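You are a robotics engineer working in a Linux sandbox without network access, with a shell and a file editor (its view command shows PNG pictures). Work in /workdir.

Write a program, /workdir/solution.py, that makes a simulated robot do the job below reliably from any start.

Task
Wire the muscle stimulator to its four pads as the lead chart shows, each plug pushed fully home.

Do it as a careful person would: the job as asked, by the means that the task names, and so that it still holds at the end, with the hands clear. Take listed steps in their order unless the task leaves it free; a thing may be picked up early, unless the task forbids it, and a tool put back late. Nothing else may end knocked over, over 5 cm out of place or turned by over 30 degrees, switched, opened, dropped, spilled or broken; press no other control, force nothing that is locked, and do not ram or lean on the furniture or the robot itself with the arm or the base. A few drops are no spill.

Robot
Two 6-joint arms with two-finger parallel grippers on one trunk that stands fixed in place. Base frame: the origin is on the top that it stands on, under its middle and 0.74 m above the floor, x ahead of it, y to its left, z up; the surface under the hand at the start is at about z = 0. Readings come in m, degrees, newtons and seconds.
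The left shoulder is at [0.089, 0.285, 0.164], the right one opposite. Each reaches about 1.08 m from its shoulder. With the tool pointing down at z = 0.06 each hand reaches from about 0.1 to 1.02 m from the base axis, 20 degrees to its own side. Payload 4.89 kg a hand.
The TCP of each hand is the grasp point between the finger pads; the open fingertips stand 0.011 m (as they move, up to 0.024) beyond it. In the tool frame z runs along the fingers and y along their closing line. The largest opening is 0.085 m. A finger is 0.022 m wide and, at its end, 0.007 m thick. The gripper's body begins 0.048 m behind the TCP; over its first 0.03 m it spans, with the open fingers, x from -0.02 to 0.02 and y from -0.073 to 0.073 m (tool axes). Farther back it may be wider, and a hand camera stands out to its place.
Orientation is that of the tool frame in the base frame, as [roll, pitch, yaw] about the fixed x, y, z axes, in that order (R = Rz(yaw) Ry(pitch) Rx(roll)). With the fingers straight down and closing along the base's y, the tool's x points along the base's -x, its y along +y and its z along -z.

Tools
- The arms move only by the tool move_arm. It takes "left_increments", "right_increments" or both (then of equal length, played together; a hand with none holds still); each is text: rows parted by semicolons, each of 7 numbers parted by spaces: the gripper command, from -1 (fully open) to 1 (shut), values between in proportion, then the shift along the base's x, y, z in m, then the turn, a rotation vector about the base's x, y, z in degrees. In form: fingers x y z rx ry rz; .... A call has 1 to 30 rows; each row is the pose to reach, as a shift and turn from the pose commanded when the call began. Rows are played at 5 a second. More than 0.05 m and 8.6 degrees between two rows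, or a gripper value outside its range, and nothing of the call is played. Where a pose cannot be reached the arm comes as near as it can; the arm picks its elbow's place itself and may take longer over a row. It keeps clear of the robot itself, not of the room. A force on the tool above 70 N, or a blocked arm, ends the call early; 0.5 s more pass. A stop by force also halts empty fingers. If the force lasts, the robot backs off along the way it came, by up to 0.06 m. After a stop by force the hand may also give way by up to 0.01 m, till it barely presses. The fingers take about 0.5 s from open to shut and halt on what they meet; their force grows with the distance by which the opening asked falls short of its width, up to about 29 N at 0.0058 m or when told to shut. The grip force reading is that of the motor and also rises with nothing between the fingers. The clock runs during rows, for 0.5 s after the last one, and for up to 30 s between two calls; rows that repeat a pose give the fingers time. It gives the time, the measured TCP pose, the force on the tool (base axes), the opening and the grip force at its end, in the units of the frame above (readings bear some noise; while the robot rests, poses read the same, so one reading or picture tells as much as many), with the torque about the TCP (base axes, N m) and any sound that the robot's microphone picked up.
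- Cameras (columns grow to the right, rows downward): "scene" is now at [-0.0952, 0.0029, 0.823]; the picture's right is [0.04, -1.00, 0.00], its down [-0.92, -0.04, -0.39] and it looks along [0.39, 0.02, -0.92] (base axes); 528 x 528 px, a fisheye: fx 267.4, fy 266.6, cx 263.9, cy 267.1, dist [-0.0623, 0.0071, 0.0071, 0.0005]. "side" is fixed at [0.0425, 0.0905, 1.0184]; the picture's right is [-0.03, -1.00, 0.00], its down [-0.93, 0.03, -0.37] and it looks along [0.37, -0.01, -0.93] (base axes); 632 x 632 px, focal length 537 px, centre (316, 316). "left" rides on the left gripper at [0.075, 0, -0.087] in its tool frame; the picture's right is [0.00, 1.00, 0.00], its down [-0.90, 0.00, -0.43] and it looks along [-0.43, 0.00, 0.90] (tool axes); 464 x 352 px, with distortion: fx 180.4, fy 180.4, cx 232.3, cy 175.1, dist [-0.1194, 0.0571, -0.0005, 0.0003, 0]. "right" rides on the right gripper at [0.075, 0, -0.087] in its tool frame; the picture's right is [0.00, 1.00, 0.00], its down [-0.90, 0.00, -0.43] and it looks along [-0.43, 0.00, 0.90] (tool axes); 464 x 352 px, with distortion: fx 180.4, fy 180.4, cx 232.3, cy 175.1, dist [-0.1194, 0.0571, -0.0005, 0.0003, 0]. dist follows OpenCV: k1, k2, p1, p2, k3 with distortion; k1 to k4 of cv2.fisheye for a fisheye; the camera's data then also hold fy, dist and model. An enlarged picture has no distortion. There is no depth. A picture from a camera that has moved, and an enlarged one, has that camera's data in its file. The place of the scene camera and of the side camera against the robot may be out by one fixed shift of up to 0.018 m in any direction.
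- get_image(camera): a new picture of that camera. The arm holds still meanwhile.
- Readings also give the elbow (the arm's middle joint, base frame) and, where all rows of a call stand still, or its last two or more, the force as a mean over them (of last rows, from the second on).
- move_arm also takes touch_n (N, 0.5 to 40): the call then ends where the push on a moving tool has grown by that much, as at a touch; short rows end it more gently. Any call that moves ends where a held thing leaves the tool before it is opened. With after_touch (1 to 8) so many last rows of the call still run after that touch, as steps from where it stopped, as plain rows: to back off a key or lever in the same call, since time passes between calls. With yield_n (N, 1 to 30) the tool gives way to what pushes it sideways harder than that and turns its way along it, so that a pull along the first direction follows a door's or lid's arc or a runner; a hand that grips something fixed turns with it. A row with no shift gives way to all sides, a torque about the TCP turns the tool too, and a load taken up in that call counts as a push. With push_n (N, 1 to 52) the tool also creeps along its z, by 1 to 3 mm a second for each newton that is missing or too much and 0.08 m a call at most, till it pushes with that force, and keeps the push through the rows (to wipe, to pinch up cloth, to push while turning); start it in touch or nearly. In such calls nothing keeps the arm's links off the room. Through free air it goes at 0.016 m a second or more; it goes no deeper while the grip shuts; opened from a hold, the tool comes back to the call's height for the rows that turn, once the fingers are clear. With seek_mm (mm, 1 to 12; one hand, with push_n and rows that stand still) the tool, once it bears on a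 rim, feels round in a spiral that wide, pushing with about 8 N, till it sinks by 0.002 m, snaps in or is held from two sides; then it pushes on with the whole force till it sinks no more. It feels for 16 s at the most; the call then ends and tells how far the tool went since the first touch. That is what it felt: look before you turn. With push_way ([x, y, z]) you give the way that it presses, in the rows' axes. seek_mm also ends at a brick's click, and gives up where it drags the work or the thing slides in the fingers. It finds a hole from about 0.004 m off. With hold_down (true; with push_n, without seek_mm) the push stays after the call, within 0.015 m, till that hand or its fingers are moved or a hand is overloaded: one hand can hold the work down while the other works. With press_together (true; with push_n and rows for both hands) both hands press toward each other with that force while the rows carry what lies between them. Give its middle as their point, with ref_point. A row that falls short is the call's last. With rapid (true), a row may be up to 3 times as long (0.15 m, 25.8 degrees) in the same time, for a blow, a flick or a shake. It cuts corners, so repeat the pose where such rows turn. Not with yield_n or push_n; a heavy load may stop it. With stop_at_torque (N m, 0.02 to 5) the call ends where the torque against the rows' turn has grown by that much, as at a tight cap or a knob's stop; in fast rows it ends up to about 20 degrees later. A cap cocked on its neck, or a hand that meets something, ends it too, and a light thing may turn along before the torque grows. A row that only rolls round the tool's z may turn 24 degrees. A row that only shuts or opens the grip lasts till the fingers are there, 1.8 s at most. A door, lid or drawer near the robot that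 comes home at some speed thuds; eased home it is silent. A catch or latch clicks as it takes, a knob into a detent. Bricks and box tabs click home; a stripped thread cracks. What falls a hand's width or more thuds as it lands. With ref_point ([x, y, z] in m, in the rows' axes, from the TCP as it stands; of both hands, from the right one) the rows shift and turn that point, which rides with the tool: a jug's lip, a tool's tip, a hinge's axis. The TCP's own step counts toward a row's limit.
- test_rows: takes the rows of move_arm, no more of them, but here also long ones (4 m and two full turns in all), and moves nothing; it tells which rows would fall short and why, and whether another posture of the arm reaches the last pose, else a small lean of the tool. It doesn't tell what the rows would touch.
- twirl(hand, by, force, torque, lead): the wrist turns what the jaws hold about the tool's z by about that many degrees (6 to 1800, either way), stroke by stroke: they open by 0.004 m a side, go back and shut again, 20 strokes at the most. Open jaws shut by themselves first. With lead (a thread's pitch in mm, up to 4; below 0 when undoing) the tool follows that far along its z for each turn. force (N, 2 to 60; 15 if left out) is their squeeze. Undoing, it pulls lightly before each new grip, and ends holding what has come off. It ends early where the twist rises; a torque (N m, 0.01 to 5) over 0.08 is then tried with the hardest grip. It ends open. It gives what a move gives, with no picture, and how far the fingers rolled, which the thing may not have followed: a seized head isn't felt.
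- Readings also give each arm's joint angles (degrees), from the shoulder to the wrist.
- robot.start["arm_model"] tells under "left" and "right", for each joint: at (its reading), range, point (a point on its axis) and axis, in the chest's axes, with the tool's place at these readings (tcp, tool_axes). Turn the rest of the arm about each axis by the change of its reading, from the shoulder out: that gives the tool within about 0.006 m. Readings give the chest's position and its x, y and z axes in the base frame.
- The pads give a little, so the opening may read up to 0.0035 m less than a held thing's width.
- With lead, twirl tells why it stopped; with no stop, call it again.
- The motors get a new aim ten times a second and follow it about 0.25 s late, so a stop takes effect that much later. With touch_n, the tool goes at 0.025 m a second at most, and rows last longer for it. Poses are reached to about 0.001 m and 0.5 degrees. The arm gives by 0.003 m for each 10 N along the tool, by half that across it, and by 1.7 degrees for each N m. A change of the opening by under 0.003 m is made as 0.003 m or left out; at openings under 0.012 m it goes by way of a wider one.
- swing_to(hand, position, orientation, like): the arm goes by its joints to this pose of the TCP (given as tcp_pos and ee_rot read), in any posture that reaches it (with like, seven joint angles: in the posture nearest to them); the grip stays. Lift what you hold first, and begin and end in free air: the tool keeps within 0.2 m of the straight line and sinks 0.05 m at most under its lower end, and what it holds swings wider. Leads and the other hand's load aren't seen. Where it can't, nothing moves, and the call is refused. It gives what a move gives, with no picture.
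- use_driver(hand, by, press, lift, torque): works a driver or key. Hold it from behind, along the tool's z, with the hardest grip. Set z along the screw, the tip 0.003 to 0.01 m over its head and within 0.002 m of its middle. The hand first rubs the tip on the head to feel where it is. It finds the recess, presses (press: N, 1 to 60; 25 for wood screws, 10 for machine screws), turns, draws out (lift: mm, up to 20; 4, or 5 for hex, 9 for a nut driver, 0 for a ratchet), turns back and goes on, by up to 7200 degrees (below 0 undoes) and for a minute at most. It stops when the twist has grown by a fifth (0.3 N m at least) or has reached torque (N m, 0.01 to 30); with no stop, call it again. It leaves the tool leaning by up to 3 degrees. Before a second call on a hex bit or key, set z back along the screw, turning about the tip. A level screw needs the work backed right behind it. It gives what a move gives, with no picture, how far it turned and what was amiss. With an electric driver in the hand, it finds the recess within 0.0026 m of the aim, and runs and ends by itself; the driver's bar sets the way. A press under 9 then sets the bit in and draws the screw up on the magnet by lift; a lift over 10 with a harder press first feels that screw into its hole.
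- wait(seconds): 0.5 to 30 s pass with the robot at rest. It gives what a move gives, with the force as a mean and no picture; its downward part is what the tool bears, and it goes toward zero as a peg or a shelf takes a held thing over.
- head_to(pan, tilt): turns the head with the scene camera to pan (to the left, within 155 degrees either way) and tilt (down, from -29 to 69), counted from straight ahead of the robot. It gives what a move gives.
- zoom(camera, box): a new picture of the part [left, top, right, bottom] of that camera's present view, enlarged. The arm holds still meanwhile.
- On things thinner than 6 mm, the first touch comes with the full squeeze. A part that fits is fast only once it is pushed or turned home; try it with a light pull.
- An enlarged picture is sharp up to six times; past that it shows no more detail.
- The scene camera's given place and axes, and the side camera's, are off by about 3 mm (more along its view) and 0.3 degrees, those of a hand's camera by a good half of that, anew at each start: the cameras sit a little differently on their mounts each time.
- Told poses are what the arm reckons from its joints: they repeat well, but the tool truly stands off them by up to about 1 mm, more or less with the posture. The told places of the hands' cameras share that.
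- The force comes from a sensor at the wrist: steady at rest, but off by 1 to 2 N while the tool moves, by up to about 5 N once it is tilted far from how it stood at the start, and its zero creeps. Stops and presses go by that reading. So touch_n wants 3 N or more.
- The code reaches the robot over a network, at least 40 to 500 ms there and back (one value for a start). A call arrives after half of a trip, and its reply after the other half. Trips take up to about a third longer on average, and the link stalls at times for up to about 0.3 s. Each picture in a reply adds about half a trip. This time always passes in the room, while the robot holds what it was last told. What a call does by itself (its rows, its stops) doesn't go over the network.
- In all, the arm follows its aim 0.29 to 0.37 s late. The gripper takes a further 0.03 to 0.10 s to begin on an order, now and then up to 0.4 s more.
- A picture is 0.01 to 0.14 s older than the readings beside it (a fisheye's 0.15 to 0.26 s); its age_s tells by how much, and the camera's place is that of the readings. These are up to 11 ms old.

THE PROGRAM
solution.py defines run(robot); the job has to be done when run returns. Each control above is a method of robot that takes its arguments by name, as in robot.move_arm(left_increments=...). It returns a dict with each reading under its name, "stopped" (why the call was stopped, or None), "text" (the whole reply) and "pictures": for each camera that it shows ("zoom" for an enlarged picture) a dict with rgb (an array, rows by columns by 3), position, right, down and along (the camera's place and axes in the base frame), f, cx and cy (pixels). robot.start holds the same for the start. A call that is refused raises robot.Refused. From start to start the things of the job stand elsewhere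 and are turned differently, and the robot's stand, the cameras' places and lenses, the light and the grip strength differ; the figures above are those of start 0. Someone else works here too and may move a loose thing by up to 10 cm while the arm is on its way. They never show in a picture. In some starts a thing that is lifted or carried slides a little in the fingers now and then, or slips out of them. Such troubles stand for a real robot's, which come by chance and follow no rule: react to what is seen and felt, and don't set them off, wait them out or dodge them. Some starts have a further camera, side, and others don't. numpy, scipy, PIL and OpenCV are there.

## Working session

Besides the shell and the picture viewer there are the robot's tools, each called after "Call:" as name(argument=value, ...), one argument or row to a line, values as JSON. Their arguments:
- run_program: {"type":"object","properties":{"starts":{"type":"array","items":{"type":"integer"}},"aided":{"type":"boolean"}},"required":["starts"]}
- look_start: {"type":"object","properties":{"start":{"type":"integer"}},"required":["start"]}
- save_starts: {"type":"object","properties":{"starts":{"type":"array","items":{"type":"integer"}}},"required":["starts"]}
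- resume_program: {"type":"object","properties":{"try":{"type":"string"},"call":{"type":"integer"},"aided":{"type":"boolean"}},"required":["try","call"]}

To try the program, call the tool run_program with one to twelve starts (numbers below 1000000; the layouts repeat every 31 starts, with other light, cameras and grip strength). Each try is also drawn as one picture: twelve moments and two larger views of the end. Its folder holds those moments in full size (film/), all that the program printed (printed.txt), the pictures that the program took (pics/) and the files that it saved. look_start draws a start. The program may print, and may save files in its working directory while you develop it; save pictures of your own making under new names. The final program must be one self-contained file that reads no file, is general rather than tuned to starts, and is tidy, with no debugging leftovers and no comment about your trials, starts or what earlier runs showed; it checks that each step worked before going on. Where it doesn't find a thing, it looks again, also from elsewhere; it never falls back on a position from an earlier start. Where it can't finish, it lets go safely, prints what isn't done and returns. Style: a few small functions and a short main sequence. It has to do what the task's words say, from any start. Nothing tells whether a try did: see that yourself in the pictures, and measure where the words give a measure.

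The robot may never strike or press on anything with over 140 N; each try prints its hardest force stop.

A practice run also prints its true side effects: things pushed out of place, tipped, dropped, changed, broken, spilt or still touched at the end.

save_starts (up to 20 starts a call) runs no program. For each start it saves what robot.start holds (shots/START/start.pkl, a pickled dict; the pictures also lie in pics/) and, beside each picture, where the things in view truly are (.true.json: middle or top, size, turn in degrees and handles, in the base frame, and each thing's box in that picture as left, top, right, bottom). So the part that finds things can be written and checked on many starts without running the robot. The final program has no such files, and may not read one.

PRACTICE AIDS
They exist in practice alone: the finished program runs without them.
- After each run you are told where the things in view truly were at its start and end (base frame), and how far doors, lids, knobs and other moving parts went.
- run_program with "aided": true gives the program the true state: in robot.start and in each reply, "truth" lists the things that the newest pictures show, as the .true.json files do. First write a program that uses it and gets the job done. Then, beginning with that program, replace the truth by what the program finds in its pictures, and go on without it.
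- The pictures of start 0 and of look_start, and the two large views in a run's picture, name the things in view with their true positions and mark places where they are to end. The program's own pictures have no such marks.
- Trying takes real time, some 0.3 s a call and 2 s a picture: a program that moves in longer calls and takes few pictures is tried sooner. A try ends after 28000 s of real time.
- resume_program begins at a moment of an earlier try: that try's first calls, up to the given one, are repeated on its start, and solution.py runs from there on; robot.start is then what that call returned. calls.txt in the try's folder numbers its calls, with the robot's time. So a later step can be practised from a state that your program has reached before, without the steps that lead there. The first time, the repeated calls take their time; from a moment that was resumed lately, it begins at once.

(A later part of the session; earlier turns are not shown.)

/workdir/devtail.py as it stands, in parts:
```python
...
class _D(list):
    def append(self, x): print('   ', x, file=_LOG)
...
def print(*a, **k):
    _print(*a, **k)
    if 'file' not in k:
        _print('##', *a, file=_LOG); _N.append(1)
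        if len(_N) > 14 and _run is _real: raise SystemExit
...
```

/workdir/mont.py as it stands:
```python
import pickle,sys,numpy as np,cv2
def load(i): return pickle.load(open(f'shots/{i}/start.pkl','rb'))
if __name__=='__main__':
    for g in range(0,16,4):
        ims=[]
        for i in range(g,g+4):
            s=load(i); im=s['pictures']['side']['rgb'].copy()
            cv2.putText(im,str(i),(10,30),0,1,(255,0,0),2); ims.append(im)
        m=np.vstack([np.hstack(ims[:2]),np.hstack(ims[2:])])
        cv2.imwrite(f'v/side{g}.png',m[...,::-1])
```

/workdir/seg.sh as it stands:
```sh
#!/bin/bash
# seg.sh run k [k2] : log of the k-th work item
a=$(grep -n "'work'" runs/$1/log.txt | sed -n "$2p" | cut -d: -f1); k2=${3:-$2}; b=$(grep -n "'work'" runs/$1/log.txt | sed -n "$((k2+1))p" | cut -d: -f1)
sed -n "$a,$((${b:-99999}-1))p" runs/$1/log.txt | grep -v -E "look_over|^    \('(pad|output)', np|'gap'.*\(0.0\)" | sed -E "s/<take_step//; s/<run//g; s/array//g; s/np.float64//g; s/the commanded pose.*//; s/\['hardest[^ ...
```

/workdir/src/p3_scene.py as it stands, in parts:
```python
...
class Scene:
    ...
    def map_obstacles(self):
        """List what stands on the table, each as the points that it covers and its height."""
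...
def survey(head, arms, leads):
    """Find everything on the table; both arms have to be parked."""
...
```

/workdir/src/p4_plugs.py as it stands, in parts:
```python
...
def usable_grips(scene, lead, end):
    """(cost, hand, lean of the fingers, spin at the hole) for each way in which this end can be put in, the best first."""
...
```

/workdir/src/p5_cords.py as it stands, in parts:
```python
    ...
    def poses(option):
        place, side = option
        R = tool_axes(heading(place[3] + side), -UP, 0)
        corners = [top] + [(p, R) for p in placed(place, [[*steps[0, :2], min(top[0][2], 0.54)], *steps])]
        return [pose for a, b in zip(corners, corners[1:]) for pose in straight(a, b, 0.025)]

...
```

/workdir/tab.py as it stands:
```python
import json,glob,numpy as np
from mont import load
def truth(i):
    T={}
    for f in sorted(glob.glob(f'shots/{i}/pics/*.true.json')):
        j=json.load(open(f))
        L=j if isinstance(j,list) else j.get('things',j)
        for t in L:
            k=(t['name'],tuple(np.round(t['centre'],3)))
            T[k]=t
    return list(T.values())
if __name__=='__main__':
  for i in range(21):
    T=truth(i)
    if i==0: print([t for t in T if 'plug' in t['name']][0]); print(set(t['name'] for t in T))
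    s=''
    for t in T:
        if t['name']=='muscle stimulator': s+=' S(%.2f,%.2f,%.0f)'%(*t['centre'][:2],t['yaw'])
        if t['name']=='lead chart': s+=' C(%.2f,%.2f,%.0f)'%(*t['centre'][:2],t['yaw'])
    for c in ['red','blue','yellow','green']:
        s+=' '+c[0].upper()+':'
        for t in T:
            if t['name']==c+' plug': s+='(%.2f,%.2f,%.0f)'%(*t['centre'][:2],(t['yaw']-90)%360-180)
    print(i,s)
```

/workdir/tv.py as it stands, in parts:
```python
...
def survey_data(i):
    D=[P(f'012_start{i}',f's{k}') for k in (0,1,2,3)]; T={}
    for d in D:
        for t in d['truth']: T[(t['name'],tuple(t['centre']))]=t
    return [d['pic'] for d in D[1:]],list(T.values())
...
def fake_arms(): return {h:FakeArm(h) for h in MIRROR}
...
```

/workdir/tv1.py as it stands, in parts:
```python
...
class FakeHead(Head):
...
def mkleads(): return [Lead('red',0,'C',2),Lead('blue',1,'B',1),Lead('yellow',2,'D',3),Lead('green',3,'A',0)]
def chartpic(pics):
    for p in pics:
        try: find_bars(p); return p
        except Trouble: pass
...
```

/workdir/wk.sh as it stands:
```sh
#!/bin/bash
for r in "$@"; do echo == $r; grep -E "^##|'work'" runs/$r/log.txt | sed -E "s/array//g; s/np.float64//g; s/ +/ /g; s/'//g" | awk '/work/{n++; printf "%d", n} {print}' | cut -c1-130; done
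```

```bash
cd /workdir && python tab.py; cat > reach.py <<'E'
from tv1 import *
pics,T=survey_data(6); sc=survey(FakeHead(pics,chartpic(pics)),fake_arms(),mkleads())
sc.clutter=np.zeros((0,2)); sc.wall=9
for x,y,yaw in eval(sys.argv[1]):
    sc.poses['output']=np.array([x,y,0,yaw]); sc.poses['pad']=np.array([0.24,y-0.235,0,0]); row=[]
    for l in sc.leads:
        for o in sc.leads: o.seated={} if o is l else {'output':0,'pad':0}
        sc.map_obstacles()
        try: g=usable_grips(sc,l,'output'); row.append(' '.join(f'{h[0]}{lean}:{c*1e3:.0f}' for c,h,lean,_ in g[:3]))
        except Trouble: row.append('NONE')
    print(x,y,yaw,' | '.join(row),flush=True)
E
python reach.py "[(0.326,0.49,-3),(0.326,0.49,-9),(0.326,0.49,6),(0.315,0.49,0),(0.315,0.44,0),(0.326,0.44,0),(0.326,0.40,8),(0.326,0.52,0),(0.34,0.52,-8),(0.315,0.36,0),(0.315,0.25,0)]"
```

```text
{'name': 'red plug', 'centre': [0.204, -0.156, 0.006], 'size': [0.012, 0.012, 0.052], 'yaw': -102.0, 'tilt': 90, 'foot_top_z': [-0.001, 0.013], 'box': [442, 414, 450, 442]}
{'yellow lead', 'leaflet', 'blue lead', 'yellow plug', 'green plug', 'green lead', 'lead chart', 'muscle stimulator', 'red plug', 'red lead', 'blue plug'}
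0  C(0.58,-0.09,-85) S(0.37,0.20,-82) R:(0.20,-0.16,-12)(0.19,-0.20,-6) B:(0.23,-0.24,39)(0.24,-0.30,20) Y:(0.17,0.35,11)(0.18,0.31,11) G:(0.29,0.41,20)(0.31,0.37,17)
1  C(0.55,0.21,-82) S(0.37,0.42,-80) R:(0.29,0.00,11)(0.30,-0.04,11) B:(0.14,-0.08,6)(0.14,-0.12,6) Y:(0.11,0.61,30)(0.13,0.57,30) G:(0.24,0.59,-12)(0.23,0.55,-12)
2  S(0.35,0.49,-92) C(0.53,0.22,-88) R:(0.11,0.15,40)(0.14,0.11,39) B:(0.24,0.04,0)(0.24,-0.00,0) Y:(0.29,0.78,-11)(0.28,0.73,-11) G:(0.17,0.66,-6)(0.17,0.62,-6)
3  C(0.62,0.04,-86) S(0.38,0.20,-96) R:(0.20,-0.19,-32)(0.18,-0.23,-32) B:(0.33,-0.29,0)(0.33,-0.34,0) Y:(0.23,0.53,21)(0.25,0.49,21) G:(0.14,0.24,37)
4  C(0.59,0.17,-94) S(0.37,0.42,-80) R:(0.31,0.11,15)(0.32,0.06,15) B:(0.12,0.01,-6)(0.12,-0.04,-6) Y:(0.12,0.64,-32)(0.10,0.60,-32) G:(0.25,0.51,-21)(0.23,0.46,-21)
5  C(0.50,0.28,-108) R:(0.28,0.00,-23)(0.26,-0.04,-23) B:(0.17,-0.10,-25)(0.15,-0.14,-25) Y:(0.16,0.69,-9)(0.16,0.64,-9) G:(0.33,0.58,12)(0.34,0.54,12)
6  C(0.49,0.31,-83) R:(0.10,0.13,-32)(0.07,0.10,-39) B:(0.16,0.01,-9)(0.16,-0.04,-17) Y:(0.31,0.84,10)(0.32,0.79,10) G:(0.19,0.66,-16)(0.17,0.62,-16)
7  C(0.57,0.09,-89) R:(0.36,0.01,17)(0.37,-0.03,17) B:(0.17,-0.05,-31)(0.14,-0.09,-31) Y:(0.17,0.57,-21)(0.15,0.53,-21) G:(0.31,0.57,17)(0.32,0.53,17)
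8  C(0.61,0.18,-84) R:(0.14,0.09,-20)(0.13,0.05,-20) B:(0.37,-0.12,-19)(0.36,-0.16,-19) Y:(0.31,0.68,-16)(0.30,0.64,-15) G:(0.18,0.57,17)(0.19,0.53,18)
9  C(0.62,-0.05,-88) S(0.35,0.22,-85) R:(0.22,-0.19,18)(0.24,-0.23,18) B:(0.36,-0.32,35)(0.39,-0.36,35) Y:(0.33,0.54,8)(0.34,0.49,8) G:(0.17,0.34,7)(0.17,0.29,7)
10  C(0.58,0.02,-72) S(0.37,0.19,-96) R:(0.35,-0.20,4)(0.36,-0.25,4) B:(0.31,-0.28,6)(0.32,-0.33,6) Y:(0.28,0.49,-29)(0.26,0.45,-29) G:(0.12,0.30,3)(0.12,0.25,3)
11  C(0.57,0.19,-85) S(0.34,0.39,-89) R:(0.18,-0.00,-7)(0.18,-0.05,-7) B:(0.35,-0.10,-16)(0.34,-0.14,-16) Y:(0.33,0.71,-25)(0.31,0.67,-25) G:(0.20,0.48,-12)(0.19,0.44,-12)
12  C(0.59,0.17,-90) R:(0.18,0.05,-3)(0.18,0.00,-3) B:(0.34,-0.03,7)(0.35,-0.07,7) Y:(0.25,0.76,21)(0.27,0.71,21) G:(0.22,0.65,3)(0.23,0.60,3)
13  S(0.36,0.46,-87) C(0.61,0.29,-92) R:(0.15,0.12,-17)(0.14,0.07,-17) B:(0.21,0.06,-5)(0.20,0.01,-5) Y:(0.11,0.64,-15) G:(0.27,0.64,35)(0.30,0.60,35)
14  C(0.49,0.28,-83) S(0.33,0.44,-88) R:(0.12,0.12,32)(0.15,0.09,32) B:(0.25,-0.03,16)(0.27,-0.07,16) Y:(0.15,0.68,-23)(0.13,0.64,-23) G:(0.18,0.57,-37)(0.16,0.54,-37)
15  S(0.36,0.41,-86) C(0.60,0.26,-86) R:(0.36,0.01,-26)(0.34,-0.04,-26) B:(0.12,0.00,-20)(0.10,-0.04,-20) Y:(0.25,0.67,37)(0.28,0.64,37) G:(0.23,0.59,-1)(0.23,0.55,-1)
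16  C(0.51,0.25,-102) S(0.33,0.39,-94) R:(0.15,0.02,30)(0.17,-0.02,30) B:(0.21,-0.11,-19)(0.19,-0.15,-19) Y:(0.15,0.58,31)(0.17,0.54,31) G:(0.15,0.48,31)(0.18,0.45,31)
17  C(0.61,0.26,-94) R:(0.15,0.14,-25)(0.13,0.10,-25) B:(0.27,-0.02,-26)(0.25,-0.07,-26) Y:(0.25,0.73,26)(0.27,0.69,26) G:(0.25,0.57,21)(0.26,0.53,21)
18  C(0.59,0.20,-101) R:(0.22,0.09,17)(0.23,0.04,17) B:(0.21,-0.02,-36)(0.18,-0.05,-36) Y:(0.24,0.71,27)(0.26,0.67,27) G:(0.23,0.54,-7)(0.23,0.50,-7)
19  C(0.55,0.18,-101) S(0.31,0.35,-90) R:(0.23,-0.05,17)(0.24,-0.10,17) B:(0.08,-0.13,-5)(0.08,-0.17,-5) Y:(0.33,0.62,-14)(0.32,0.57,-14) G:(0.23,0.50,-21)(0.21,0.46,-21)
20  C(0.47,0.24,-78) R:(0.08,0.15,-18)(0.07,0.11,-18) B:(0.14,-0.02,11)(0.15,-0.07,11) Y:(0.09,0.61,14)(0.10,0.57,14) G:(0.27,0.66,4)(0.28,0.62,4)
0.326 0.49 -3 l7:1 l16:3 l-5:4 | l-5:6 l-12:8 l-20:9 | l-20:11 l-12:11 | r-20:7 r-12:7 r-5:9
0.326 0.49 -9 l7:0 l16:2 l-5:4 | l-5:6 l7:6 l-12:8 | l-12:9 l-20:11 l-5:11 | r-20:8 r-12:9 l-20:14
0.326 0.49 6 l7:3 l-5:4 l-12:6 | l-12:8 l-20:9 | l-20:11 r-20:13 | r-5:4 r-12:6 r-20:7
0.315 0.49 0 l7:2 l16:4 l-5:4 | l-12:8 l-20:9 l-5:11 | l-20:11 | r-20:7 r-12:7 r-5:8
0.315 0.44 0 l-5:5 l-12:6 l-20:7 | l-20:10 r-20:13 | r-12:12 l-20:13 | r-5:5 l-5:5 l-12:6
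0.326 0.44 0 l-5:4 l-12:6 l-20:7 | l-20:9 r-20:13 | l-20:11 l-12:12 r-12:12 | r-5:4 l-5:5 r-12:6
0.326 0.4 8 l-20:9 r-12:12 r-20:13 | l-20:9 l-12:9 r-5:10 | r-5:8 r7:9 l-12:9 | r7:1 l7:2 l16:4
0.326 0.52 0 l7:0 l16:2 l-5:4 | l7:6 l-5:6 l-12:8 | l-12:9 l-20:11 l-5:11 | r-20:7 r-12:8 r-5:11
0.34 0.52 -8 l7:0 l16:1 l-5:4 | l7:0 l16:3 l-5:5 | l-5:6 l-12:8 l7:8 | r-20:8 r-12:11 l-20:19
0.315 0.36 0 l-20:9 r-12:12 r-20:12 | r-5:8 l-20:9 r-20:9 | r7:6 r-5:8 r16:9 | r7:1 l7:2 l16:3
0.315 0.25 0 r7:2 r16:3 r-5:6 | r7:0 l7:2 r16:3 | r7:0 l7:0 r16:1 | l7:0 r7:0 r16:1
```

Call:
run_program(
  starts=[14,20,4,9],
  aided=true,
)

```text
start 14: the program ran to its end; ended at 1138 s after 516 calls; force stops 0; side effects: none; picture: runs/033_start14/film.png
truly, at the start (base frame, m): red lead middle [0.239, 0.173, 0.013]; red plug middle [0.121, 0.124, 0.006], turned -58.0 degrees; red plug middle [0.146, 0.085, 0.006], turned -58.0 degrees; blue lead middle [0.401, -0.006, 0.002]; blue plug middle [0.253, -0.025, 0.006], turned -74.0 degrees; blue plug middle [0.266, -0.069, 0.006], turned -74.0 degrees; yellow lead middle [0.278, 0.602, 0.002]; yellow plug middle [0.151, 0.68, 0.006], turned -113.0 degrees; yellow plug middle [0.133, 0.637, 0.006], turned -113.0 degrees; green lead middle [0.289, 0.464, 0.002]; green plug middle [0.185, 0.571, 0.006], turned -127.0 degrees; green plug middle [0.158, 0.535, 0.006], turned -127.0 degrees; lead chart middle [0.487, 0.278, 0.089], turned -83.0 degrees; clear tube middle [0.345, -0.175, 0.064], turned 180.0 degrees; pad board middle [0.272, 0.195, 0.014], turned -87.0 degrees; muscle stimulator middle [0.332, 0.441, 0.038], turned -88.0 degrees
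truly, at the end (base frame, m): red lead middle [0.307, 0.202, 0.029]; red plug middle [0.233, 0.238, 0.04], turned -16.0 degrees; red plug middle [0.219, 0.062, 0.006], turned -63.0 degrees; blue lead middle [0.28, 0.298, 0.04]; blue plug middle [0.283, 0.458, 0.036], turned 93.0 degrees; blue plug middle [0.311, 0.151, 0.04], turned 51.0 degrees; yellow lead middle [0.393, 0.671, 0.004]; yellow plug middle [0.271, 0.648, 0.006], turned 62.0 degrees; yellow plug middle [0.235, 0.664, 0.006], turned 104.0 degrees; green lead middle [0.35, 0.444, 0.047]; green plug middle [0.325, 0.588, 0.006], turned 93.0 degrees; muscle stimulator middle [0.351, 0.44, 0.037], turned -87.0 degrees; lead chart middle [0.496, 0.276, 0.089], turned -85.0 degrees; pad board middle [0.272, 0.194, 0.014], turned -88.0 degrees
red lead: something lies in the way of the fingers
red lead: there is no free place for it
red lead: there is no free place for it
yellow lead: something lies in the way of the fingers
red lead: there is no free place for it
yellow lead: a cord lies across its plug
red lead: there is no free place for it
red lead: something lies in the way of the fingers
red lead: there is no free place for it
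red lead: something lies in the way of the fingers
red lead: there is no free place for it
green lead: there is no room to hold the stimulator
red lead: something lies in the way of the fingers
red lead: there is no free place for it
green lead: something lies in the way of the fingers

start 20: the program ran to its end; ended at 829 s after 375 calls; force stops 0; side effects: none; picture: runs/033_start20/film.png
truly, at the start (base frame, m): red lead middle [0.214, 0.085, 0.006]; red plug middle [0.081, 0.15, 0.006], turned -108.0 degrees; red plug middle [0.067, 0.106, 0.006], turned -108.0 degrees; blue lead middle [0.287, -0.014, 0.002]; blue plug middle [0.138, -0.02, 0.006], turned -79.0 degrees; blue plug middle [0.147, -0.065, 0.006], turned -79.0 degrees; yellow lead middle [0.218, 0.663, 0.002]; yellow plug middle [0.088, 0.613, 0.006], turned -76.0 degrees; yellow plug middle [0.099, 0.568, 0.006], turned -76.0 degrees; green lead middle [0.42, 0.653, 0.002]; green plug middle [0.271, 0.664, 0.006], turned -86.0 degrees; green plug middle [0.275, 0.619, 0.006], turned -86.0 degrees; lead chart middle [0.473, 0.238, 0.089], turned -78.0 degrees; pad board middle [0.253, 0.209, 0.014], turned -90.0 degrees; clear tube middle [0.295, -0.175, 0.064], turned 180.0 degrees; clear tube middle [0.295, -0.235, 0.064], turned 180.0 degrees
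truly, at the end (base frame, m): red lead middle [0.228, 0.153, 0.033]; red plug middle [0.161, 0.044, 0.006], turned -136.0 degrees; red plug middle [0.216, 0.255, 0.04], turned 154.0 degrees; blue lead middle [0.197, 0.112, 0.026]; blue plug middle [0.289, 0.164, 0.04], turned 103.0 degrees; blue plug middle [0.311, 0.076, 0.008], turned 52.0 degrees; yellow lead middle [0.236, 0.074, 0.029]; yellow plug middle [0.215, 0.164, 0.04], turned 109.0 degrees; yellow plug middle [0.397, 0.031, 0.006], turned -73.0 degrees; green lead middle [0.257, 0.263, 0.064]; green plug middle [0.29, 0.254, 0.04], turned -168.0 degrees; green plug middle [0.255, 0.375, 0.036], turned -82.0 degrees
red lead: there is no free place for it
red lead: there is no room for the hand
red lead: there is no room for the hand
red lead: there is no free place for it
red lead: there is no free place for it
blue lead: there is no free place for it
red lead: there is no free place for it
blue lead: there is no free place for it
red lead: there is no free place for it
red lead: there is no free place for it
blue lead: there is no free place for it
red lead: there is no free place for it
blue lead: there is no free place for it
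red lead: there is no free place for it
blue lead: its output is out of reach

start 4: the program ran to its end; ended at 808 s after 431 calls; force stops 2, the hardest at 100 N; side effects: stim unit tipped; stim unit was pushed out of place; picture: runs/033_start4/film.png
truly, at the start (base frame, m): red lead middle [0.443, 0.045, 0.002]; red plug middle [0.308, 0.108, 0.006], turned -75.0 degrees; red plug middle [0.321, 0.063, 0.006], turned -75.0 degrees; blue lead middle [0.268, -0.032, 0.002]; blue plug middle [0.124, 0.005, 0.006], turned -96.0 degrees; blue plug middle [0.119, -0.041, 0.006], turned -96.0 degrees; yellow lead middle [0.252, 0.603, 0.002]; yellow plug middle [0.125, 0.641, 0.006], turned -122.0 degrees; yellow plug middle [0.101, 0.602, 0.006], turned -122.0 degrees; green lead middle [0.349, 0.539, 0.003]; green plug middle [0.247, 0.505, 0.006], turned -111.0 degrees; green plug middle [0.231, 0.463, 0.006], turned -111.0 degrees; lead chart middle [0.586, 0.17, 0.089], turned -94.0 degrees; clear tube middle [0.345, -0.225, 0.064], turned 180.0 degrees; pad board middle [0.179, 0.223, 0.014], turned -94.0 degrees; muscle stimulator middle [0.366, 0.416, 0.037], turned -80.0 degrees
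truly, at the end (base frame, m): red lead middle [0.219, 0.4, 0.074]; red plug middle [0.132, 0.27, 0.04], turned 8.0 degrees; red plug middle [0.286, 0.396, 0.122], turned 60.0 degrees; blue lead middle [0.301, 0.241, 0.105]; blue plug middle [0.203, 0.177, 0.04], turned 157.0 degrees; blue plug middle [0.288, 0.352, 0.122], turned -157.0 degrees; yellow lead middle [0.177, 0.299, 0.081]; yellow plug middle [0.129, 0.18, 0.04], turned -9.0 degrees; yellow plug middle [0.29, 0.308, 0.122], turned 80.0 degrees; green lead middle [0.238, 0.198, 0.103]; green plug middle [0.167, 0.219, 0.014], turned 37.0 degrees; green plug middle [0.292, 0.264, 0.124], turned 76.0 degrees
green lead: something lies in the way of the fingers
green lead: there is no free place for it
green lead: something lies in the way of the fingers
green lead: there is no free place for it
green lead: something lies in the way of the fingers
green lead: the right arm did not get there: stopped in row 20 (right hand): the force on the tool passed its limit at 100 N (the readings are from after the stop); the commanded pose is now the measured one
the pad board or the stimulator is not in view
the pad board or the stimulator is not in view
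the pad board or the stimulator is not in view
the pad board or the stimulator is not in view
the pad board or the stimulator is not in view
the pad board or the stimulator is not in view
Not done: the green lead into pad A

start 9: the program ran to its end; ended at 333 s after 165 calls; force stops 0; side effects: stim unit tipped; stim board tipped; stim unit was pushed out of place; stim green lead b is still touched; stim green lead is still touched; picture: runs/033_start9/film.png
truly, at the start (base frame, m): red lead middle [0.369, -0.166, 0.002]; red plug middle [0.222, -0.19, 0.006], turned -72.0 degrees; red plug middle [0.236, -0.233, 0.006], turned -72.0 degrees; blue lead middle [0.509, -0.287, 0.002]; blue plug middle [0.361, -0.322, 0.006], turned -55.0 degrees; blue plug middle [0.387, -0.36, 0.006], turned -55.0 degrees; yellow lead middle [0.479, 0.534, 0.002]; yellow plug middle [0.33, 0.535, 0.006], turned -82.0 degrees; yellow plug middle [0.337, 0.49, 0.006], turned -82.0 degrees; green lead middle [0.316, 0.348, 0.002]; green plug middle [0.169, 0.339, 0.006], turned -83.0 degrees; green plug middle [0.175, 0.294, 0.006], turned -83.0 degrees; lead chart middle [0.62, -0.047, 0.089], turned -88.0 degrees; pad board middle [0.265, -0.033, 0.014], turned -95.0 degrees; muscle stimulator middle [0.353, 0.219, 0.037], turned -85.0 degrees
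truly, at the end (base frame, m): red lead middle [0.338, -0.162, 0.002]; red plug middle [0.175, -0.196, 0.006], turned -75.0 degrees; red plug middle [0.233, -0.235, 0.006], turned -82.0 degrees; blue lead middle [0.509, -0.287, 0.002]; blue plug middle [0.361, -0.322, 0.006], turned -55.0 degrees; blue plug middle [0.387, -0.36, 0.006], turned -55.0 degrees; yellow lead middle [0.479, 0.534, 0.002]; yellow plug middle [0.33, 0.535, 0.006], turned -82.0 degrees; yellow plug middle [0.337, 0.49, 0.006], turned -82.0 degrees; green lead middle [0.027, 0.294, 0.544]; green plug middle [0.03, 0.319, 0.292], turned -101.0 degrees; green plug middle [-0.009, 0.232, 0.658], turned -142.0 degrees; pad board middle [-0.035, 0.227, 0.598], turned -123.0 degrees
green lead: there is no room for the hand
the pad board or the stimulator is not in view
the pad board or the stimulator is not in view
the pad board or the stimulator is not in view
the pad board or the stimulator is not in view
the pad board or the stimulator is not in view
the pad board or the stimulator is not in view
Not done: the red lead into pad C, the red lead into output 1, the blue lead into pad B, the blue lead into output 2, the yellow lead into pad D, the yellow lead into output 3, the green lead into pad A
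```

```bash
cd /workdir; ./wk.sh 033_start14 033_start20 033_start4 033_start9
```

```text
== 033_start14
1 (work, green, [pad, output], move_lead, ([ 0.2175, 0.55 , 0. , 140. ]), )
2 (work, green, [pad, output], slide_back, ([0.332, 0.44 , 0. , 3. ]), ((0.018224104912868837),))
3 (work, green, [pad, output], plug_in, ([ 0.3345, 0.73 , 0. , 170. ]), (output, left, 7))
4 (work, green, [pad, output], push_again, ([0.2945, 0.3712, 0.036 ]), )
5 (work, green, [pad, output], push_again, ([0.2945, 0.3712, 0.036 ]), )
6 (work, green, [pad, output], push_again, ([0.2945, 0.3712, 0.036 ]), )
7 (work, red, [pad, output], move_lead, ([ 0.15 , 0.145, 0. , 40. ]), )
8 (work, red, [pad, output], plug_in, ([ 0.1755, -0.0125, 0. , 190. ]), (pad, right, 48))
9 (work, red, [output], move_lead, ([ 0.3105, 0.088 , 0. , 10. ]), )
## red lead: something lies in the way of the fingers
## red lead: there is no free place for it
10 (work, yellow, [pad, output], move_lead, ([ 0.1935, 0.664 , 0. , 150. ]), )
## red lead: there is no free place for it
11 (work, yellow, [pad, output], plug_in, ([ 0.237, 0.664, 0. , 190. ]), (output, left, -12))
## yellow lead: something lies in the way of the fingers
## red lead: there is no free place for it
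12 (work, yellow, [pad, output], plug_in, ([ 0.2745, 0.6505, 0. , 150. ]), (output, left, -20))
## yellow lead: a cord lies across its plug
## red lead: there is no free place for it
13 (work, blue, [pad, output], plug_in, ([ 0.267 , -0.0665, 0. , 200. ]), (pad, right, 48))
14 (work, red, [output], move_lead, ([0.279 , 0.0835, 0. , 0. ]), )
## red lead: something lies in the way of the fingers
## red lead: there is no free place for it
15 (work, blue, [output], plug_in, ([ 0.2565, -0.017 , 0. , 220. ]), (output, left, -20))
16 (work, red, [output], move_lead, ([ 0.219 , 0.0655, 0. , 210. ]), )
## red lead: something lies in the way of the fingers
17 (work, blue, [output], push_again, ([0.2939, 0.4591, 0.036 ]), )
## red lead: there is no free place for it
18 (work, green, [pad, output], push_again, ([0.2985, 0.3712, 0.036 ]), )
## green lead: there is no room to hold the stimulator
19 (work, red, [output], move_lead, ([ 0.2505, 0.0805, 0. , 20. ]), )
## red lead: something lies in the way of the fingers
## red lead: there is no free place for it
20 (work, green, [pad, output], move_lead, ([0.372, 0.592, 0. , 0. ]), )
## green lead: something lies in the way of the fingers
== 033_start20
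1 (work, red, [pad, output], slide_back, ([0.286, 0.446, 0. , 6. ]), ((0.028264640978537144),))
2 (work, red, [pad, output], move_lead, ([ 0.129, 0.136, 0. , 170. ]), )
3 (work, red, [pad, output], move_lead, ([ 0.4215, -0.014 , 0. , 60. ]), )
4 (work, red, [pad, output], move_lead, ([ 0.6165, -0.0935, 0. , 90. ]), )
5 (work, red, [pad, output], plug_in, ([ 0.3585, -0.074 , 0. , 180. ]), (pad, right, 48))
## red lead: there is no free place for it
6 (work, blue, [pad, output], move_lead, ([ 0.384 , -0.0185, 0. , 20. ]), )
7 (work, red, [output], plug_in, ([ 0.357 , -0.0605, 0. , 300. ]), (output, left, -20))
## red lead: there is no room for the hand
8 (work, red, [output], plug_in, ([ 0.357 , -0.0605, 0. , 300. ]), (output, left, -20))
## red lead: there is no room for the hand
## red lead: there is no free place for it
9 (work, blue, [pad, output], plug_in, ([ 0.219 , 0.0085, 0. , 180. ]), (pad, right, 48))
10 (work, red, [output], move_lead, ([ 0.318, 0.007, 0. , 90. ]), )
## red lead: there is no free place for it
## blue lead: there is no free place for it
11 (work, green, [pad, output], move_lead, ([ 0.513, 0.682, 0. , 160. ]), )
## red lead: there is no free place for it
## blue lead: there is no free place for it
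12 (work, green, [pad, output], plug_in, ([ 0.297, -0.086, 0. , 170. ]), (pad, right, 48))
## red lead: there is no free place for it
13 (work, green, [output], plug_in, ([ 0.2565, -0.0215, 0. , 250. ]), (output, right, -5))
## red lead: there is no free place for it
## blue lead: there is no free place for it
14 (work, yellow, [pad, output], move_lead, ([ 0.3 , 0.697, 0. , 30. ]), )
## red lead: there is no free place for it
## blue lead: there is no free place for it
15 (work, yellow, [pad, output], plug_in, ([ 0.327 , -0.0425, 0. , 190. ]), (pad, left, 48))
## red lead: there is no free place for it
## blue lead: its output is out of reach
== 033_start4
1 (work, green, [pad, output], move_lead, ([ 0.234, 0.463, 0. , 160. ]), )
2 (work, green, [pad, output], plug_in, ([ 0.459, 0.601, 0. , 140. ]), (output, left, 7))
3 (work, green, [pad], plug_in, ([ 0.5325, 0.589 , 0. , 130. ]), (pad, left, 48))
4 (work, green, [pad], move_lead, ([ 0.279 , 0.2785, 0. , 90. ]), )
## green lead: something lies in the way of the fingers
## green lead: there is no free place for it
5 (work, red, [pad, output], plug_in, ([ 0.3105, 0.1105, 0. , 190. ]), (pad, right, 36))
6 (work, red, [output], plug_in, ([ 0.2985, 0.0655, 0. , 310. ]), (output, right, 7))
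7 (work, green, [pad], move_lead, ([ 0.246, 0.208, 0. , 100. ]), )
## green lead: something lies in the way of the fingers
## green lead: there is no free place for it
8 (work, blue, [pad, output], plug_in, ([ 0.126 , 0.0055, 0. , 180. ]), (pad, left, 48))
9 (work, green, [pad], move_lead, ([ 0.279 , 0.2815, 0. , 90. ]), )
## green lead: something lies in the way of the fingers
10 (work, blue, [output], plug_in, ([ 0.1245, -0.0545, 0. , 220. ]), (output, right, 7))
11 (work, yellow, [pad, output], move_lead, ([ 0.345, 0.628, 0. , 160. ]), )
12 (work, yellow, [pad, output], plug_in, ([ 0.2415, 0.061 , 0. , 200. ]), (pad, right, 42))
13 (work, yellow, [output], plug_in, ([ 0.219 , -0.0185, 0. , 230. ]), (output, right, 7))
14 (work, green, [pad], move_lead, ([ 0.264 , 0.2485, 0. , 40. ]), )
## green lead: the right arm did not get there: stopped in row 20 (right hand): the force on the tool passed its limit at 100 N (t
## the pad board or the stimulator is not in view
## the pad board or the stimulator is not in view
## the pad board or the stimulator is not in view
## the pad board or the stimulator is not in view
## the pad board or the stimulator is not in view
## the pad board or the stimulator is not in view
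## Not done: the green lead into pad A
== 033_start9
1 (work, green, [pad, output], move_lead, ([0.2145, 0.2995, 0. , 0. ]), )
## green lead: there is no room for the hand
2 (work, green, [pad, output], move_lead, ([ 0.1785, 0.295 , 0. , 190. ]), )
3 (work, green, [pad, output], plug_in, ([ 0.528 , 0.3235, 0. , 240. ]), (output, right, -5))
4 (work, green, [pad], plug_in, ([ 0.5415, 0.2365, 0. , 270. ]), (pad, left, 36))
## the pad board or the stimulator is not in view
## the pad board or the stimulator is not in view
## the pad board or the stimulator is not in view
## the pad board or the stimulator is not in view
## the pad board or the stimulator is not in view
## the pad board or the stimulator is not in view
## Not done: the red lead into pad C, the red lead into output 1, the blue lead into pad B, the blue lead into output 2, the yello
```

View /workdir/runs/033_start9/film.png

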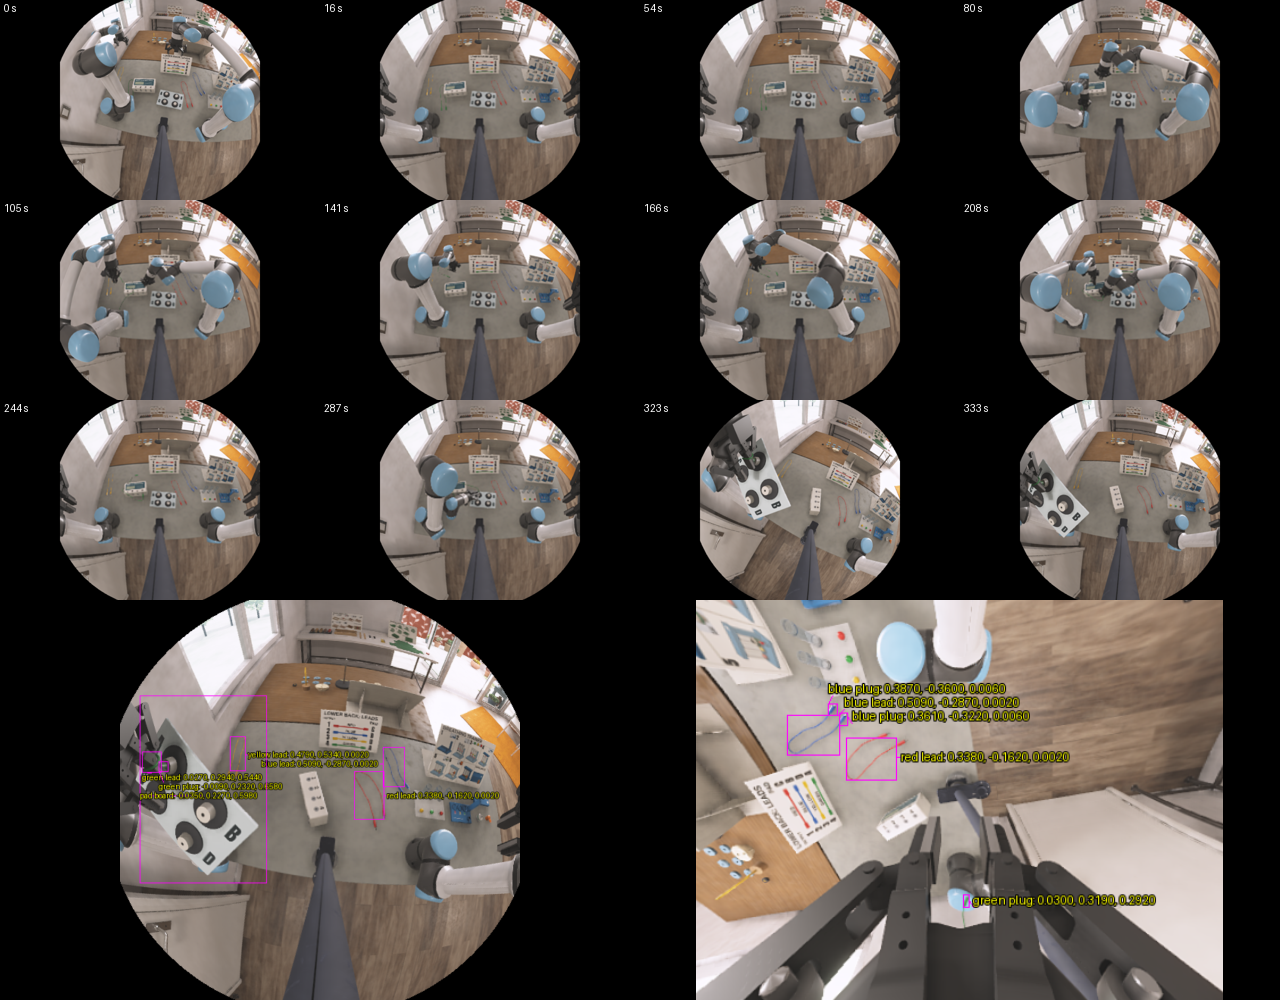

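```bash
cd /workdir && W=150 ./seg.sh 033_start9 4 | head -60
```

```text
 ('work', 'green', ['pad'], 'plug_in', ([ 0.5415, 0.2365, 0. , 270. ]), ('pad', 'left', 36))
106 t252 travel<pick_plug<plug_in l [0.4914 0.1247 0.2538] [-170, -25, -139] F [-2.1, -1.4, 0.8] w 0.0257 0.1 
107 t255 travel<pick_plug<plug_in l [0.5413 0.3024 0.0984] [-180, -36, -90] F [-0.9, -1.4, 1.1] w 0.0257 0.1 
108 z033 look<sight<pick_plug left real 290
109 t257 come_down<pick_plug<plug_in l [0.5386 0.2552 0.0457] [180, -36, -84] F [-1.0, -0.9, 1.1] w 0.0257 0.1 
110 t259 come_down<pick_plug<plug_in l [0.54 0.2483 0.0261] [180, -36, -84] F [-1.0, -0.2, 2.1] w 0.0257 0.2 
111 z034 look<pick_plug<plug_in left real 293
 ('plug', 0.99, ([-1.0629, -0.2417, -0.3461, 0.6767, -1.6564, -0.0813]))
 ('hold', ([-0.0026, 0. , 0.0234]), ([0.8235, 0. , 0.5673]))
112 t261 grip<take<pick_plug l [0.5401 0.2483 0.0264] [180, -36, -84] F [-1.7, -0.5, 2.5] w 0.0119 22.9 
113 t263 pick_plug<plug_in l [0.5397 0.2484 0.1054] [180, -36, -84] F [-1.3, -1.2, 0.1] w 0.0119 22.6 
114 z035 look<check_hold<pick_plug left real 298
 ('plug', 0.74, ([-0.1199, 0.2987, 0.0394, 0.0165, 0.1194, -0.0764]))
 ('aside', -0.3, -0.3, -0.1)
115 t269 travel<carry<plug_in l [0.3634 0.1452 0.3394] [-166, 22, 161] F [0.2, 0.1, 0.7] w 0.0119 22.6 
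116 t272 travel<carry<plug_in l [0.2721 0.0441 0.1875] [-180, 28, 135] F [-0.4, 0.1, 1.0] w 0.0119 22.4 
117 z036 look<carry<plug_in left real 314
 ('flat', (0.96), ([ 0.2662, -0.0325, -0.0013, -5.3569, 0.0326, -0.0777]))
118 t274 take_aim<plug_in l [0.2934 0.0238 0.106 ] [180, 55, 135] F [-0.5, -1.5, 0.2] w 0.0119 22.8 
119 z037 look<take_aim<plug_in left real 318
 ('flat', (0.88), ([ 0.2662, -0.0326, -0.0002, -5.2364, 0.1353, 0.0601]))
120 z038 look<check_hold<plug_in left real 319
 ('plug', 0.67, ([ 0.9447, -1.1274, -0.3127, 0.0044, 0.1863, -0.2223]))
 ('aside', 0.83, 0.78, 0.9)
121 t277 plug_in l [0.2922 0.023 0.0729] [180, 56, 135] F [-1.1, -1.7, 0.5] w 0.0119 22.7 
122 z039 look<cord_in_gap<shed_cords left real 323
123 t278 find_hole<plug_in l [0.2922 0.0231 0.0708] [180, 56, 135] F [-0.3, -2.0, 0.3] w 0.0119 22.6 
124 t281 find_hole<plug_in l [0.2918 0.023 0.0662] [180, 55, 135] F [-1.0, -1.6, -0.1] w 0.0119 22.6 row 9 (left hand): TOUCH; the c
 ('peck', (0, 0), 1.8, (([-0.0019, 0.0008, 0.0239]), ([0.8235, 0. , 0.5673])))
125 t282 find_hole<plug_in l [0.2917 0.0231 0.0732] [180, 56, 135] F [-0.2, -1.6, -0.4] w 0.0119 22.0 
126 t284 find_hole<plug_in l [0.2931 0.022 0.0709] [180, 56, 135] F [-0.4, -1.0, -0.1] w 0.0119 23.1 
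127 t286 find_hole<plug_in l [0.2924 0.0224 0.0671] [180, 56, 135] F [-2.3, 0.6, 1.6] w 0.0119 22.9 row 8 (left hand): TOUCH; the c
 ('peck', (0, 1.6), 0.7, (([-0.0019, 0.0008, 0.0239]), ([0.8235, 0. , 0.5673])))
128 t287 find_hole<plug_in l [0.2939 0.0212 0.0738] [180, 55, 135] F [-1.0, -1.5, -0.5] w 0.0119 23.3 
129 t288 find_hole<plug_in l [0.2914 0.0233 0.0704] [-180, 55, 135] F [-0.3, -1.3, 0.3] w 0.0119 22.9 
130 t292 find_hole<plug_in l [0.2912 0.0233 0.063 ] [-180, 56, 135] F [-0.4, -1.4, 1.7] w 0.0119 22.5 row 10 (left hand): TOUCH; the 
 ('peck', (0, -1.6), 4.9, (([-0.0019, 0.0008, 0.0239]), ([0.8235, 0. , 0.5673])))
131 t295 push_home<plug_in l [0.2914 0.0233 0.0531] [-180, 56, 135] F [0.7, -3.2, 0.9] w 0.0119 23.0 ['heard: snap'] row 12 (left hand): TOUCH; the 
 ('pushed', 14.7, ([ 0.7018, -0.1969, -0.4535]))
132 t297 grip<let_go<push_home l [0.2915 0.0244 0.0532] [-180, 55, 135] F [-0.8, -0.9, -0.3] w 0.0261 0.0 
133 t298 let_go<push_home<plug_in l [0.2678 0.0471 0.0768] [-180, 55, 135] F [-0.3, -0.9, -0.3] w 0.0261 0.0 
134 t299 grip<let_go<withdraw l [0.2678 0.0471 0.0767] [-180, 55, 135] F [-0.3, -0.7, -0.5] w 0.0261 0.1 
135 t300 let_go<withdraw l [0.2678 0.0471 0.0767] [-180, 55, 135] F [-0.2, -0.6, -0.4] w 0.0261 0.0 
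136 t306 travel<park<withdraw l [ 0.249 -0.2034 0.2757] [-178, 27, 118] F [-0.3, -0.7, -3.5] w 0.0257 0.1 
137 t311 travel<park<withdraw l [-0.0394 0.2145 0.6717] [180, 0, 100] F [-0.3, 0.6, -3.7] w 0.0257 0.1 ['heard: pop'] 
## the pad board or the stimulator is not in view
## the pad board or the stimulator is not in view
## the pad board or the stimulator is not in view
## the pad board or the stimulator is not in view
## the pad board or the stimulator is not in view
## the pad board or the stimulator is not in view
## Not done: the red lead into pad C, the red lead into output 1, the blue lead into pad B, the blue lead into output 2, the yellow lead into pad D, t
```

```bash
cd /workdir && W=150 ./seg.sh 033_start4 3 4 | grep -v "'plug'\|'flat'" | head -70;  W=150 ./seg.sh 033_start4 14 | head -24
```

```text
 ('work', 'green', ['pad'], 'plug_in', ([ 0.5325, 0.589 , 0. , 130. ]), ('pad', 'left', 48))
93 t208 travel<pick_plug<plug_in l [0.5469 0.2731 0.3295] [167, -32, 129] F [1.0, 0.5, -0.8] w 0.0258 0.1 
94 t211 travel<pick_plug<plug_in l [0.5857 0.5258 0.0852] [180, -48, 130] F [1.5, 0.5, -0.2] w 0.0258 0.0 
95 z029 look<sight<pick_plug left real 250
96 t213 come_down<pick_plug<plug_in l [0.533 0.5628 0.0425] [180, -48, 100] F [1.3, 0.9, -0.9] w 0.0258 0.0 
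97 t215 come_down<pick_plug<plug_in l [0.5312 0.5717 0.0246] [180, -48, 100] F [1.5, 1.1, -0.6] w 0.0258 0.0 
98 z030 look<pick_plug<plug_in left real 253
 ('hold', ([-0.0062, 0. , 0.0261]), ([0.4273, 0. , 0.9041]))
99 t217 grip<take<pick_plug l [0.5312 0.5718 0.0246] [180, -48, 100] F [0.9, 1.0, -0.7] w 0.0119 41.2 
100 t218 pick_plug<plug_in l [0.5313 0.5717 0.1043] [180, -48, 100] F [0.8, 1.2, -1.0] w 0.0119 41.7 
101 z031 look<check_hold<pick_plug left real 258
 ('aside', 1.0, 0.9, 0.4)
102 t224 travel<carry<plug_in l [0.3071 0.3313 0.3267] [180, 28, 45] F [0.4, 0.0, 0.4] w 0.0119 41.9 
103 t225 travel<carry<plug_in l [0.2534 0.3024 0.1878] [180, 28, 45] F [-0.1, -0.2, 0.3] w 0.0119 41.5 
104 z032 look<carry<plug_in left real 273
105 t227 take_aim<plug_in l [0.2295 0.2764 0.1168] [180, 25, 45] F [0.5, 0.0, 0.0] w 0.0119 41.7 
106 z033 look<take_aim<plug_in left real 277
107 z034 look<check_hold<plug_in left real 278
 ('aside', 0.2, 0.25, -0.0)
108 t229 plug_in l [0.2294 0.2765 0.0822] [180, 25, 45] F [0.1, -0.8, 0.0] w 0.0119 42.0 
109 z035 look<cord_in_gap<shed_cords left real 280
110 t230 find_hole<plug_in l [0.2302 0.2766 0.079 ] [180, 25, 45] F [-0.2, -0.4, 0.0] w 0.0119 42.0 
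111 t232 find_hole<plug_in l [0.2305 0.2767 0.0731] [180, 25, 45] F [-0.2, -0.2, 0.7] w 0.0119 42.3 row 10 (left hand): TOUCH; the 
 ('peck', (0, 0), 3.9, (([-0.006 , 0.0002, 0.0265]), ([0.4273, 0. , 0.9041])))
112 t234 push_home<plug_in l [0.231 0.277 0.073] [180, 26, 45] F [0.4, -0.3, 1.6] w 0.0119 41.5 row 5 (left hand): TOUCH; the c
 ('pushed', 3.9, ([-10.0824, 0.1535, -0.724 ]))
113 t235 grip<push_home<plug_in l [0.231 0.277 0.073] [180, 26, 45] F [0.0, -0.3, 0.0] w 0.0177 0.0 
114 t237 grip<push_home<plug_in l [0.23 0.277 0.0729] [180, 26, 45] F [0.1, -0.3, 0.1] w 0.0 33.9 
115 t240 push_home<plug_in l [0.23 0.276 0.0535] [180, 26, 45] F [0.0, -0.2, 0.0] w 0.0 34.4 
 ('pushed', 23.4, ([9.4176, 0.1552, 0.6902]))
116 t241 grip<let_go<push_home l [0.23 0.276 0.0534] [180, 26, 45] F [0.3, -0.2, 0.2] w 0.0258 0.0 
117 t243 let_go<push_home<plug_in l [0.2428 0.2889 0.1498] [180, 25, 45] F [0.2, -1.4, -0.4] w 0.0258 0.0 
118 t247 travel<park<withdraw l [-0.0394 0.2133 0.672 ] [180, 0, 100] F [0.2, -0.1, 0.3] w 0.0258 0.0 
122 z039 look<check_seats<survey scene real 302
 ('seat', 'green', 0.01, 13.5, -0.02)
123 z040 look<check_seats<survey scene real 303
 ('seat', 'green', 0.59, -1.5, 0.59)
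 ('pinch', 'left', ([ 0.279 , 0.2785, 0. , 90. ]), (0, 0), ([0.2417, 0.2997]), None)
 ('landing', (([ 0.54, 0.56, 0. , -135. ]), 180), (0.04291005741336672))
 ('work', 'green', ['pad'], 'move_lead', ([ 0.279 , 0.2785, 0. , 90. ]), '')
124 t258 travel<pinch<move_lead l [0.2791 0.2783 0.1137] [-180, 0, 90] F [0.1, -0.2, 0.1] w 0.0201 0.1 
125 z041 look<sight<pinch left real 314
126 t259 come_down<pinch<move_lead l [0.2776 0.2786 0.0444] [180, 0, 87] F [0.4, 0.2, -0.1] w 0.0201 0.1 
127 t261 come_down<pinch<move_lead l [0.2781 0.2783 0.0264] [-180, 0, 87] F [0.4, 0.3, 1.7] w 0.0201 0.1 row 6 (left hand): TOUCH; the c
## green lead: something lies in the way of the fingers
128 t263 grip<let_go<withdraw l [0.2782 0.2783 0.0264] [180, 0, 87] F [0.7, 0.1, 1.0] w 0.0255 0.1 
129 t264 let_go<withdraw l [0.2778 0.2782 0.1265] [180, 0, 87] F [0.7, 0.1, -0.1] w 0.0258 0.1 
130 t269 travel<park<withdraw l [-0.0396 0.214 0.6715] [-180, 0, 100] F [0.1, 0.1, 0.4] w 0.0258 0.1 
134 z045 look<check_seats<survey scene real 328
 ('seat', 'green', 0.62, -1.5, 0.62)
 ('pinch', 'left', ([ 0.246, 0.208, 0. , 100. ]), (-20, 20), ([0.2417, 0.2997]), None)
## green lead: there is no free place for it
 ('work', 'green', ['pad'], 'move_lead', ([ 0.264 , 0.2485, 0. , 40. ]), '')
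389 t762 travel<pinch<move_lead r [0.2117 0.2417 0.1958] [-175, -17, 4] F [-1.1, -0.3, -1.0] w 0.0197 0.1 
390 t764 travel<pinch<move_lead r [0.2377 0.2389 0.1098] [-180, -20, 20] F [-0.9, -0.5, -1.7] w 0.0197 0.0 
391 z133 look<sight<pinch right real 1450
392 t765 come_down<pinch<move_lead r [0.2637 0.2453 0.046 ] [180, -20, 23] F [-1.7, -0.6, -1.2] w 0.0197 0.0 
393 t767 come_down<pinch<move_lead r [0.2683 0.2462 0.0257] [180, -20, 23] F [-1.8, -0.8, 1.6] w 0.0197 0.0 
394 t773 grip<take<pinch r [0.2684 0.2462 0.0257] [-180, -20, 23] F [-1.5, -0.5, 1.7] w 0.0027 16.0 
395 t774 pinch<move_lead r [0.2685 0.2463 0.0295] [180, -20, 23] F [-1.1, 0.4, -1.7] w 0.0027 15.7 
396 t776 move_lead r [0.2542 0.2411 0.1871] [180, -10, 23] F [3.0, 5.0, -10.3] w 0.0024 15.7 
397 t777 move_lead r [0.2683 0.2465 0.2666] [-180, 0, 23] F [0.0, 0.6, -3.2] w 0.0024 15.5 
398 t783 move_lead r [0.3033 0.0764 0.1036] [-178, -3, 30] F [-0.9, 1.8, 6.5] w 0.0024 15.3 ['stops so far: 1, the hardest at 100 N'] row 20 (right ha
## green lead: the right arm did not get there: stopped in row 20 (right hand): the force on the tool passed its limit at 100 N (the readings are from
399 t784 put_back<withdraw r [0.3027 0.0758 0.1323] [-179, -2, 30] F [0.1, -0.1, -0.9] w 0.0024 15.2 ['stops so far: 1, the hardest at 100 N'] 
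400 t786 travel<put_back<withdraw r [0.2936 0.1923 0.1224] [-180, -16, 25] F [-1.4, -0.9, -0.7] w 0.0024 16.0 ['stops so far: 2, the hardest at 100 N'
401 t787 grip<let_go<withdraw r [0.2955 0.1893 0.1254] [-180, -16, 25] F [-0.9, -0.3, -0.9] w 0.0265 0.0 ['stops so far: 2, the hardest at 100 N'] 
402 t789 let_go<withdraw r [0.2855 0.1849 0.2242] [-180, -16, 25] F [-0.5, -0.7, -1.4] w 0.0265 0.0 ['stops so far: 2, the hardest at 100 N'] 
403 t794 travel<park<withdraw r [-0.0398 -0.2139 0.6722] [180, 0, -100] F [0.0, -0.2, -1.0] w 0.0265 0.0 ['stops so far: 2, the hardest at 100 N'] 
## the pad board or the stimulator is not in view
## the pad board or the stimulator is not in view
## the pad board or the stimulator is not in view
## the pad board or the stimulator is not in view
## the pad board or the stimulator is not in view
## the pad board or the stimulator is not in view
## Not done: the green lead into pad A
```

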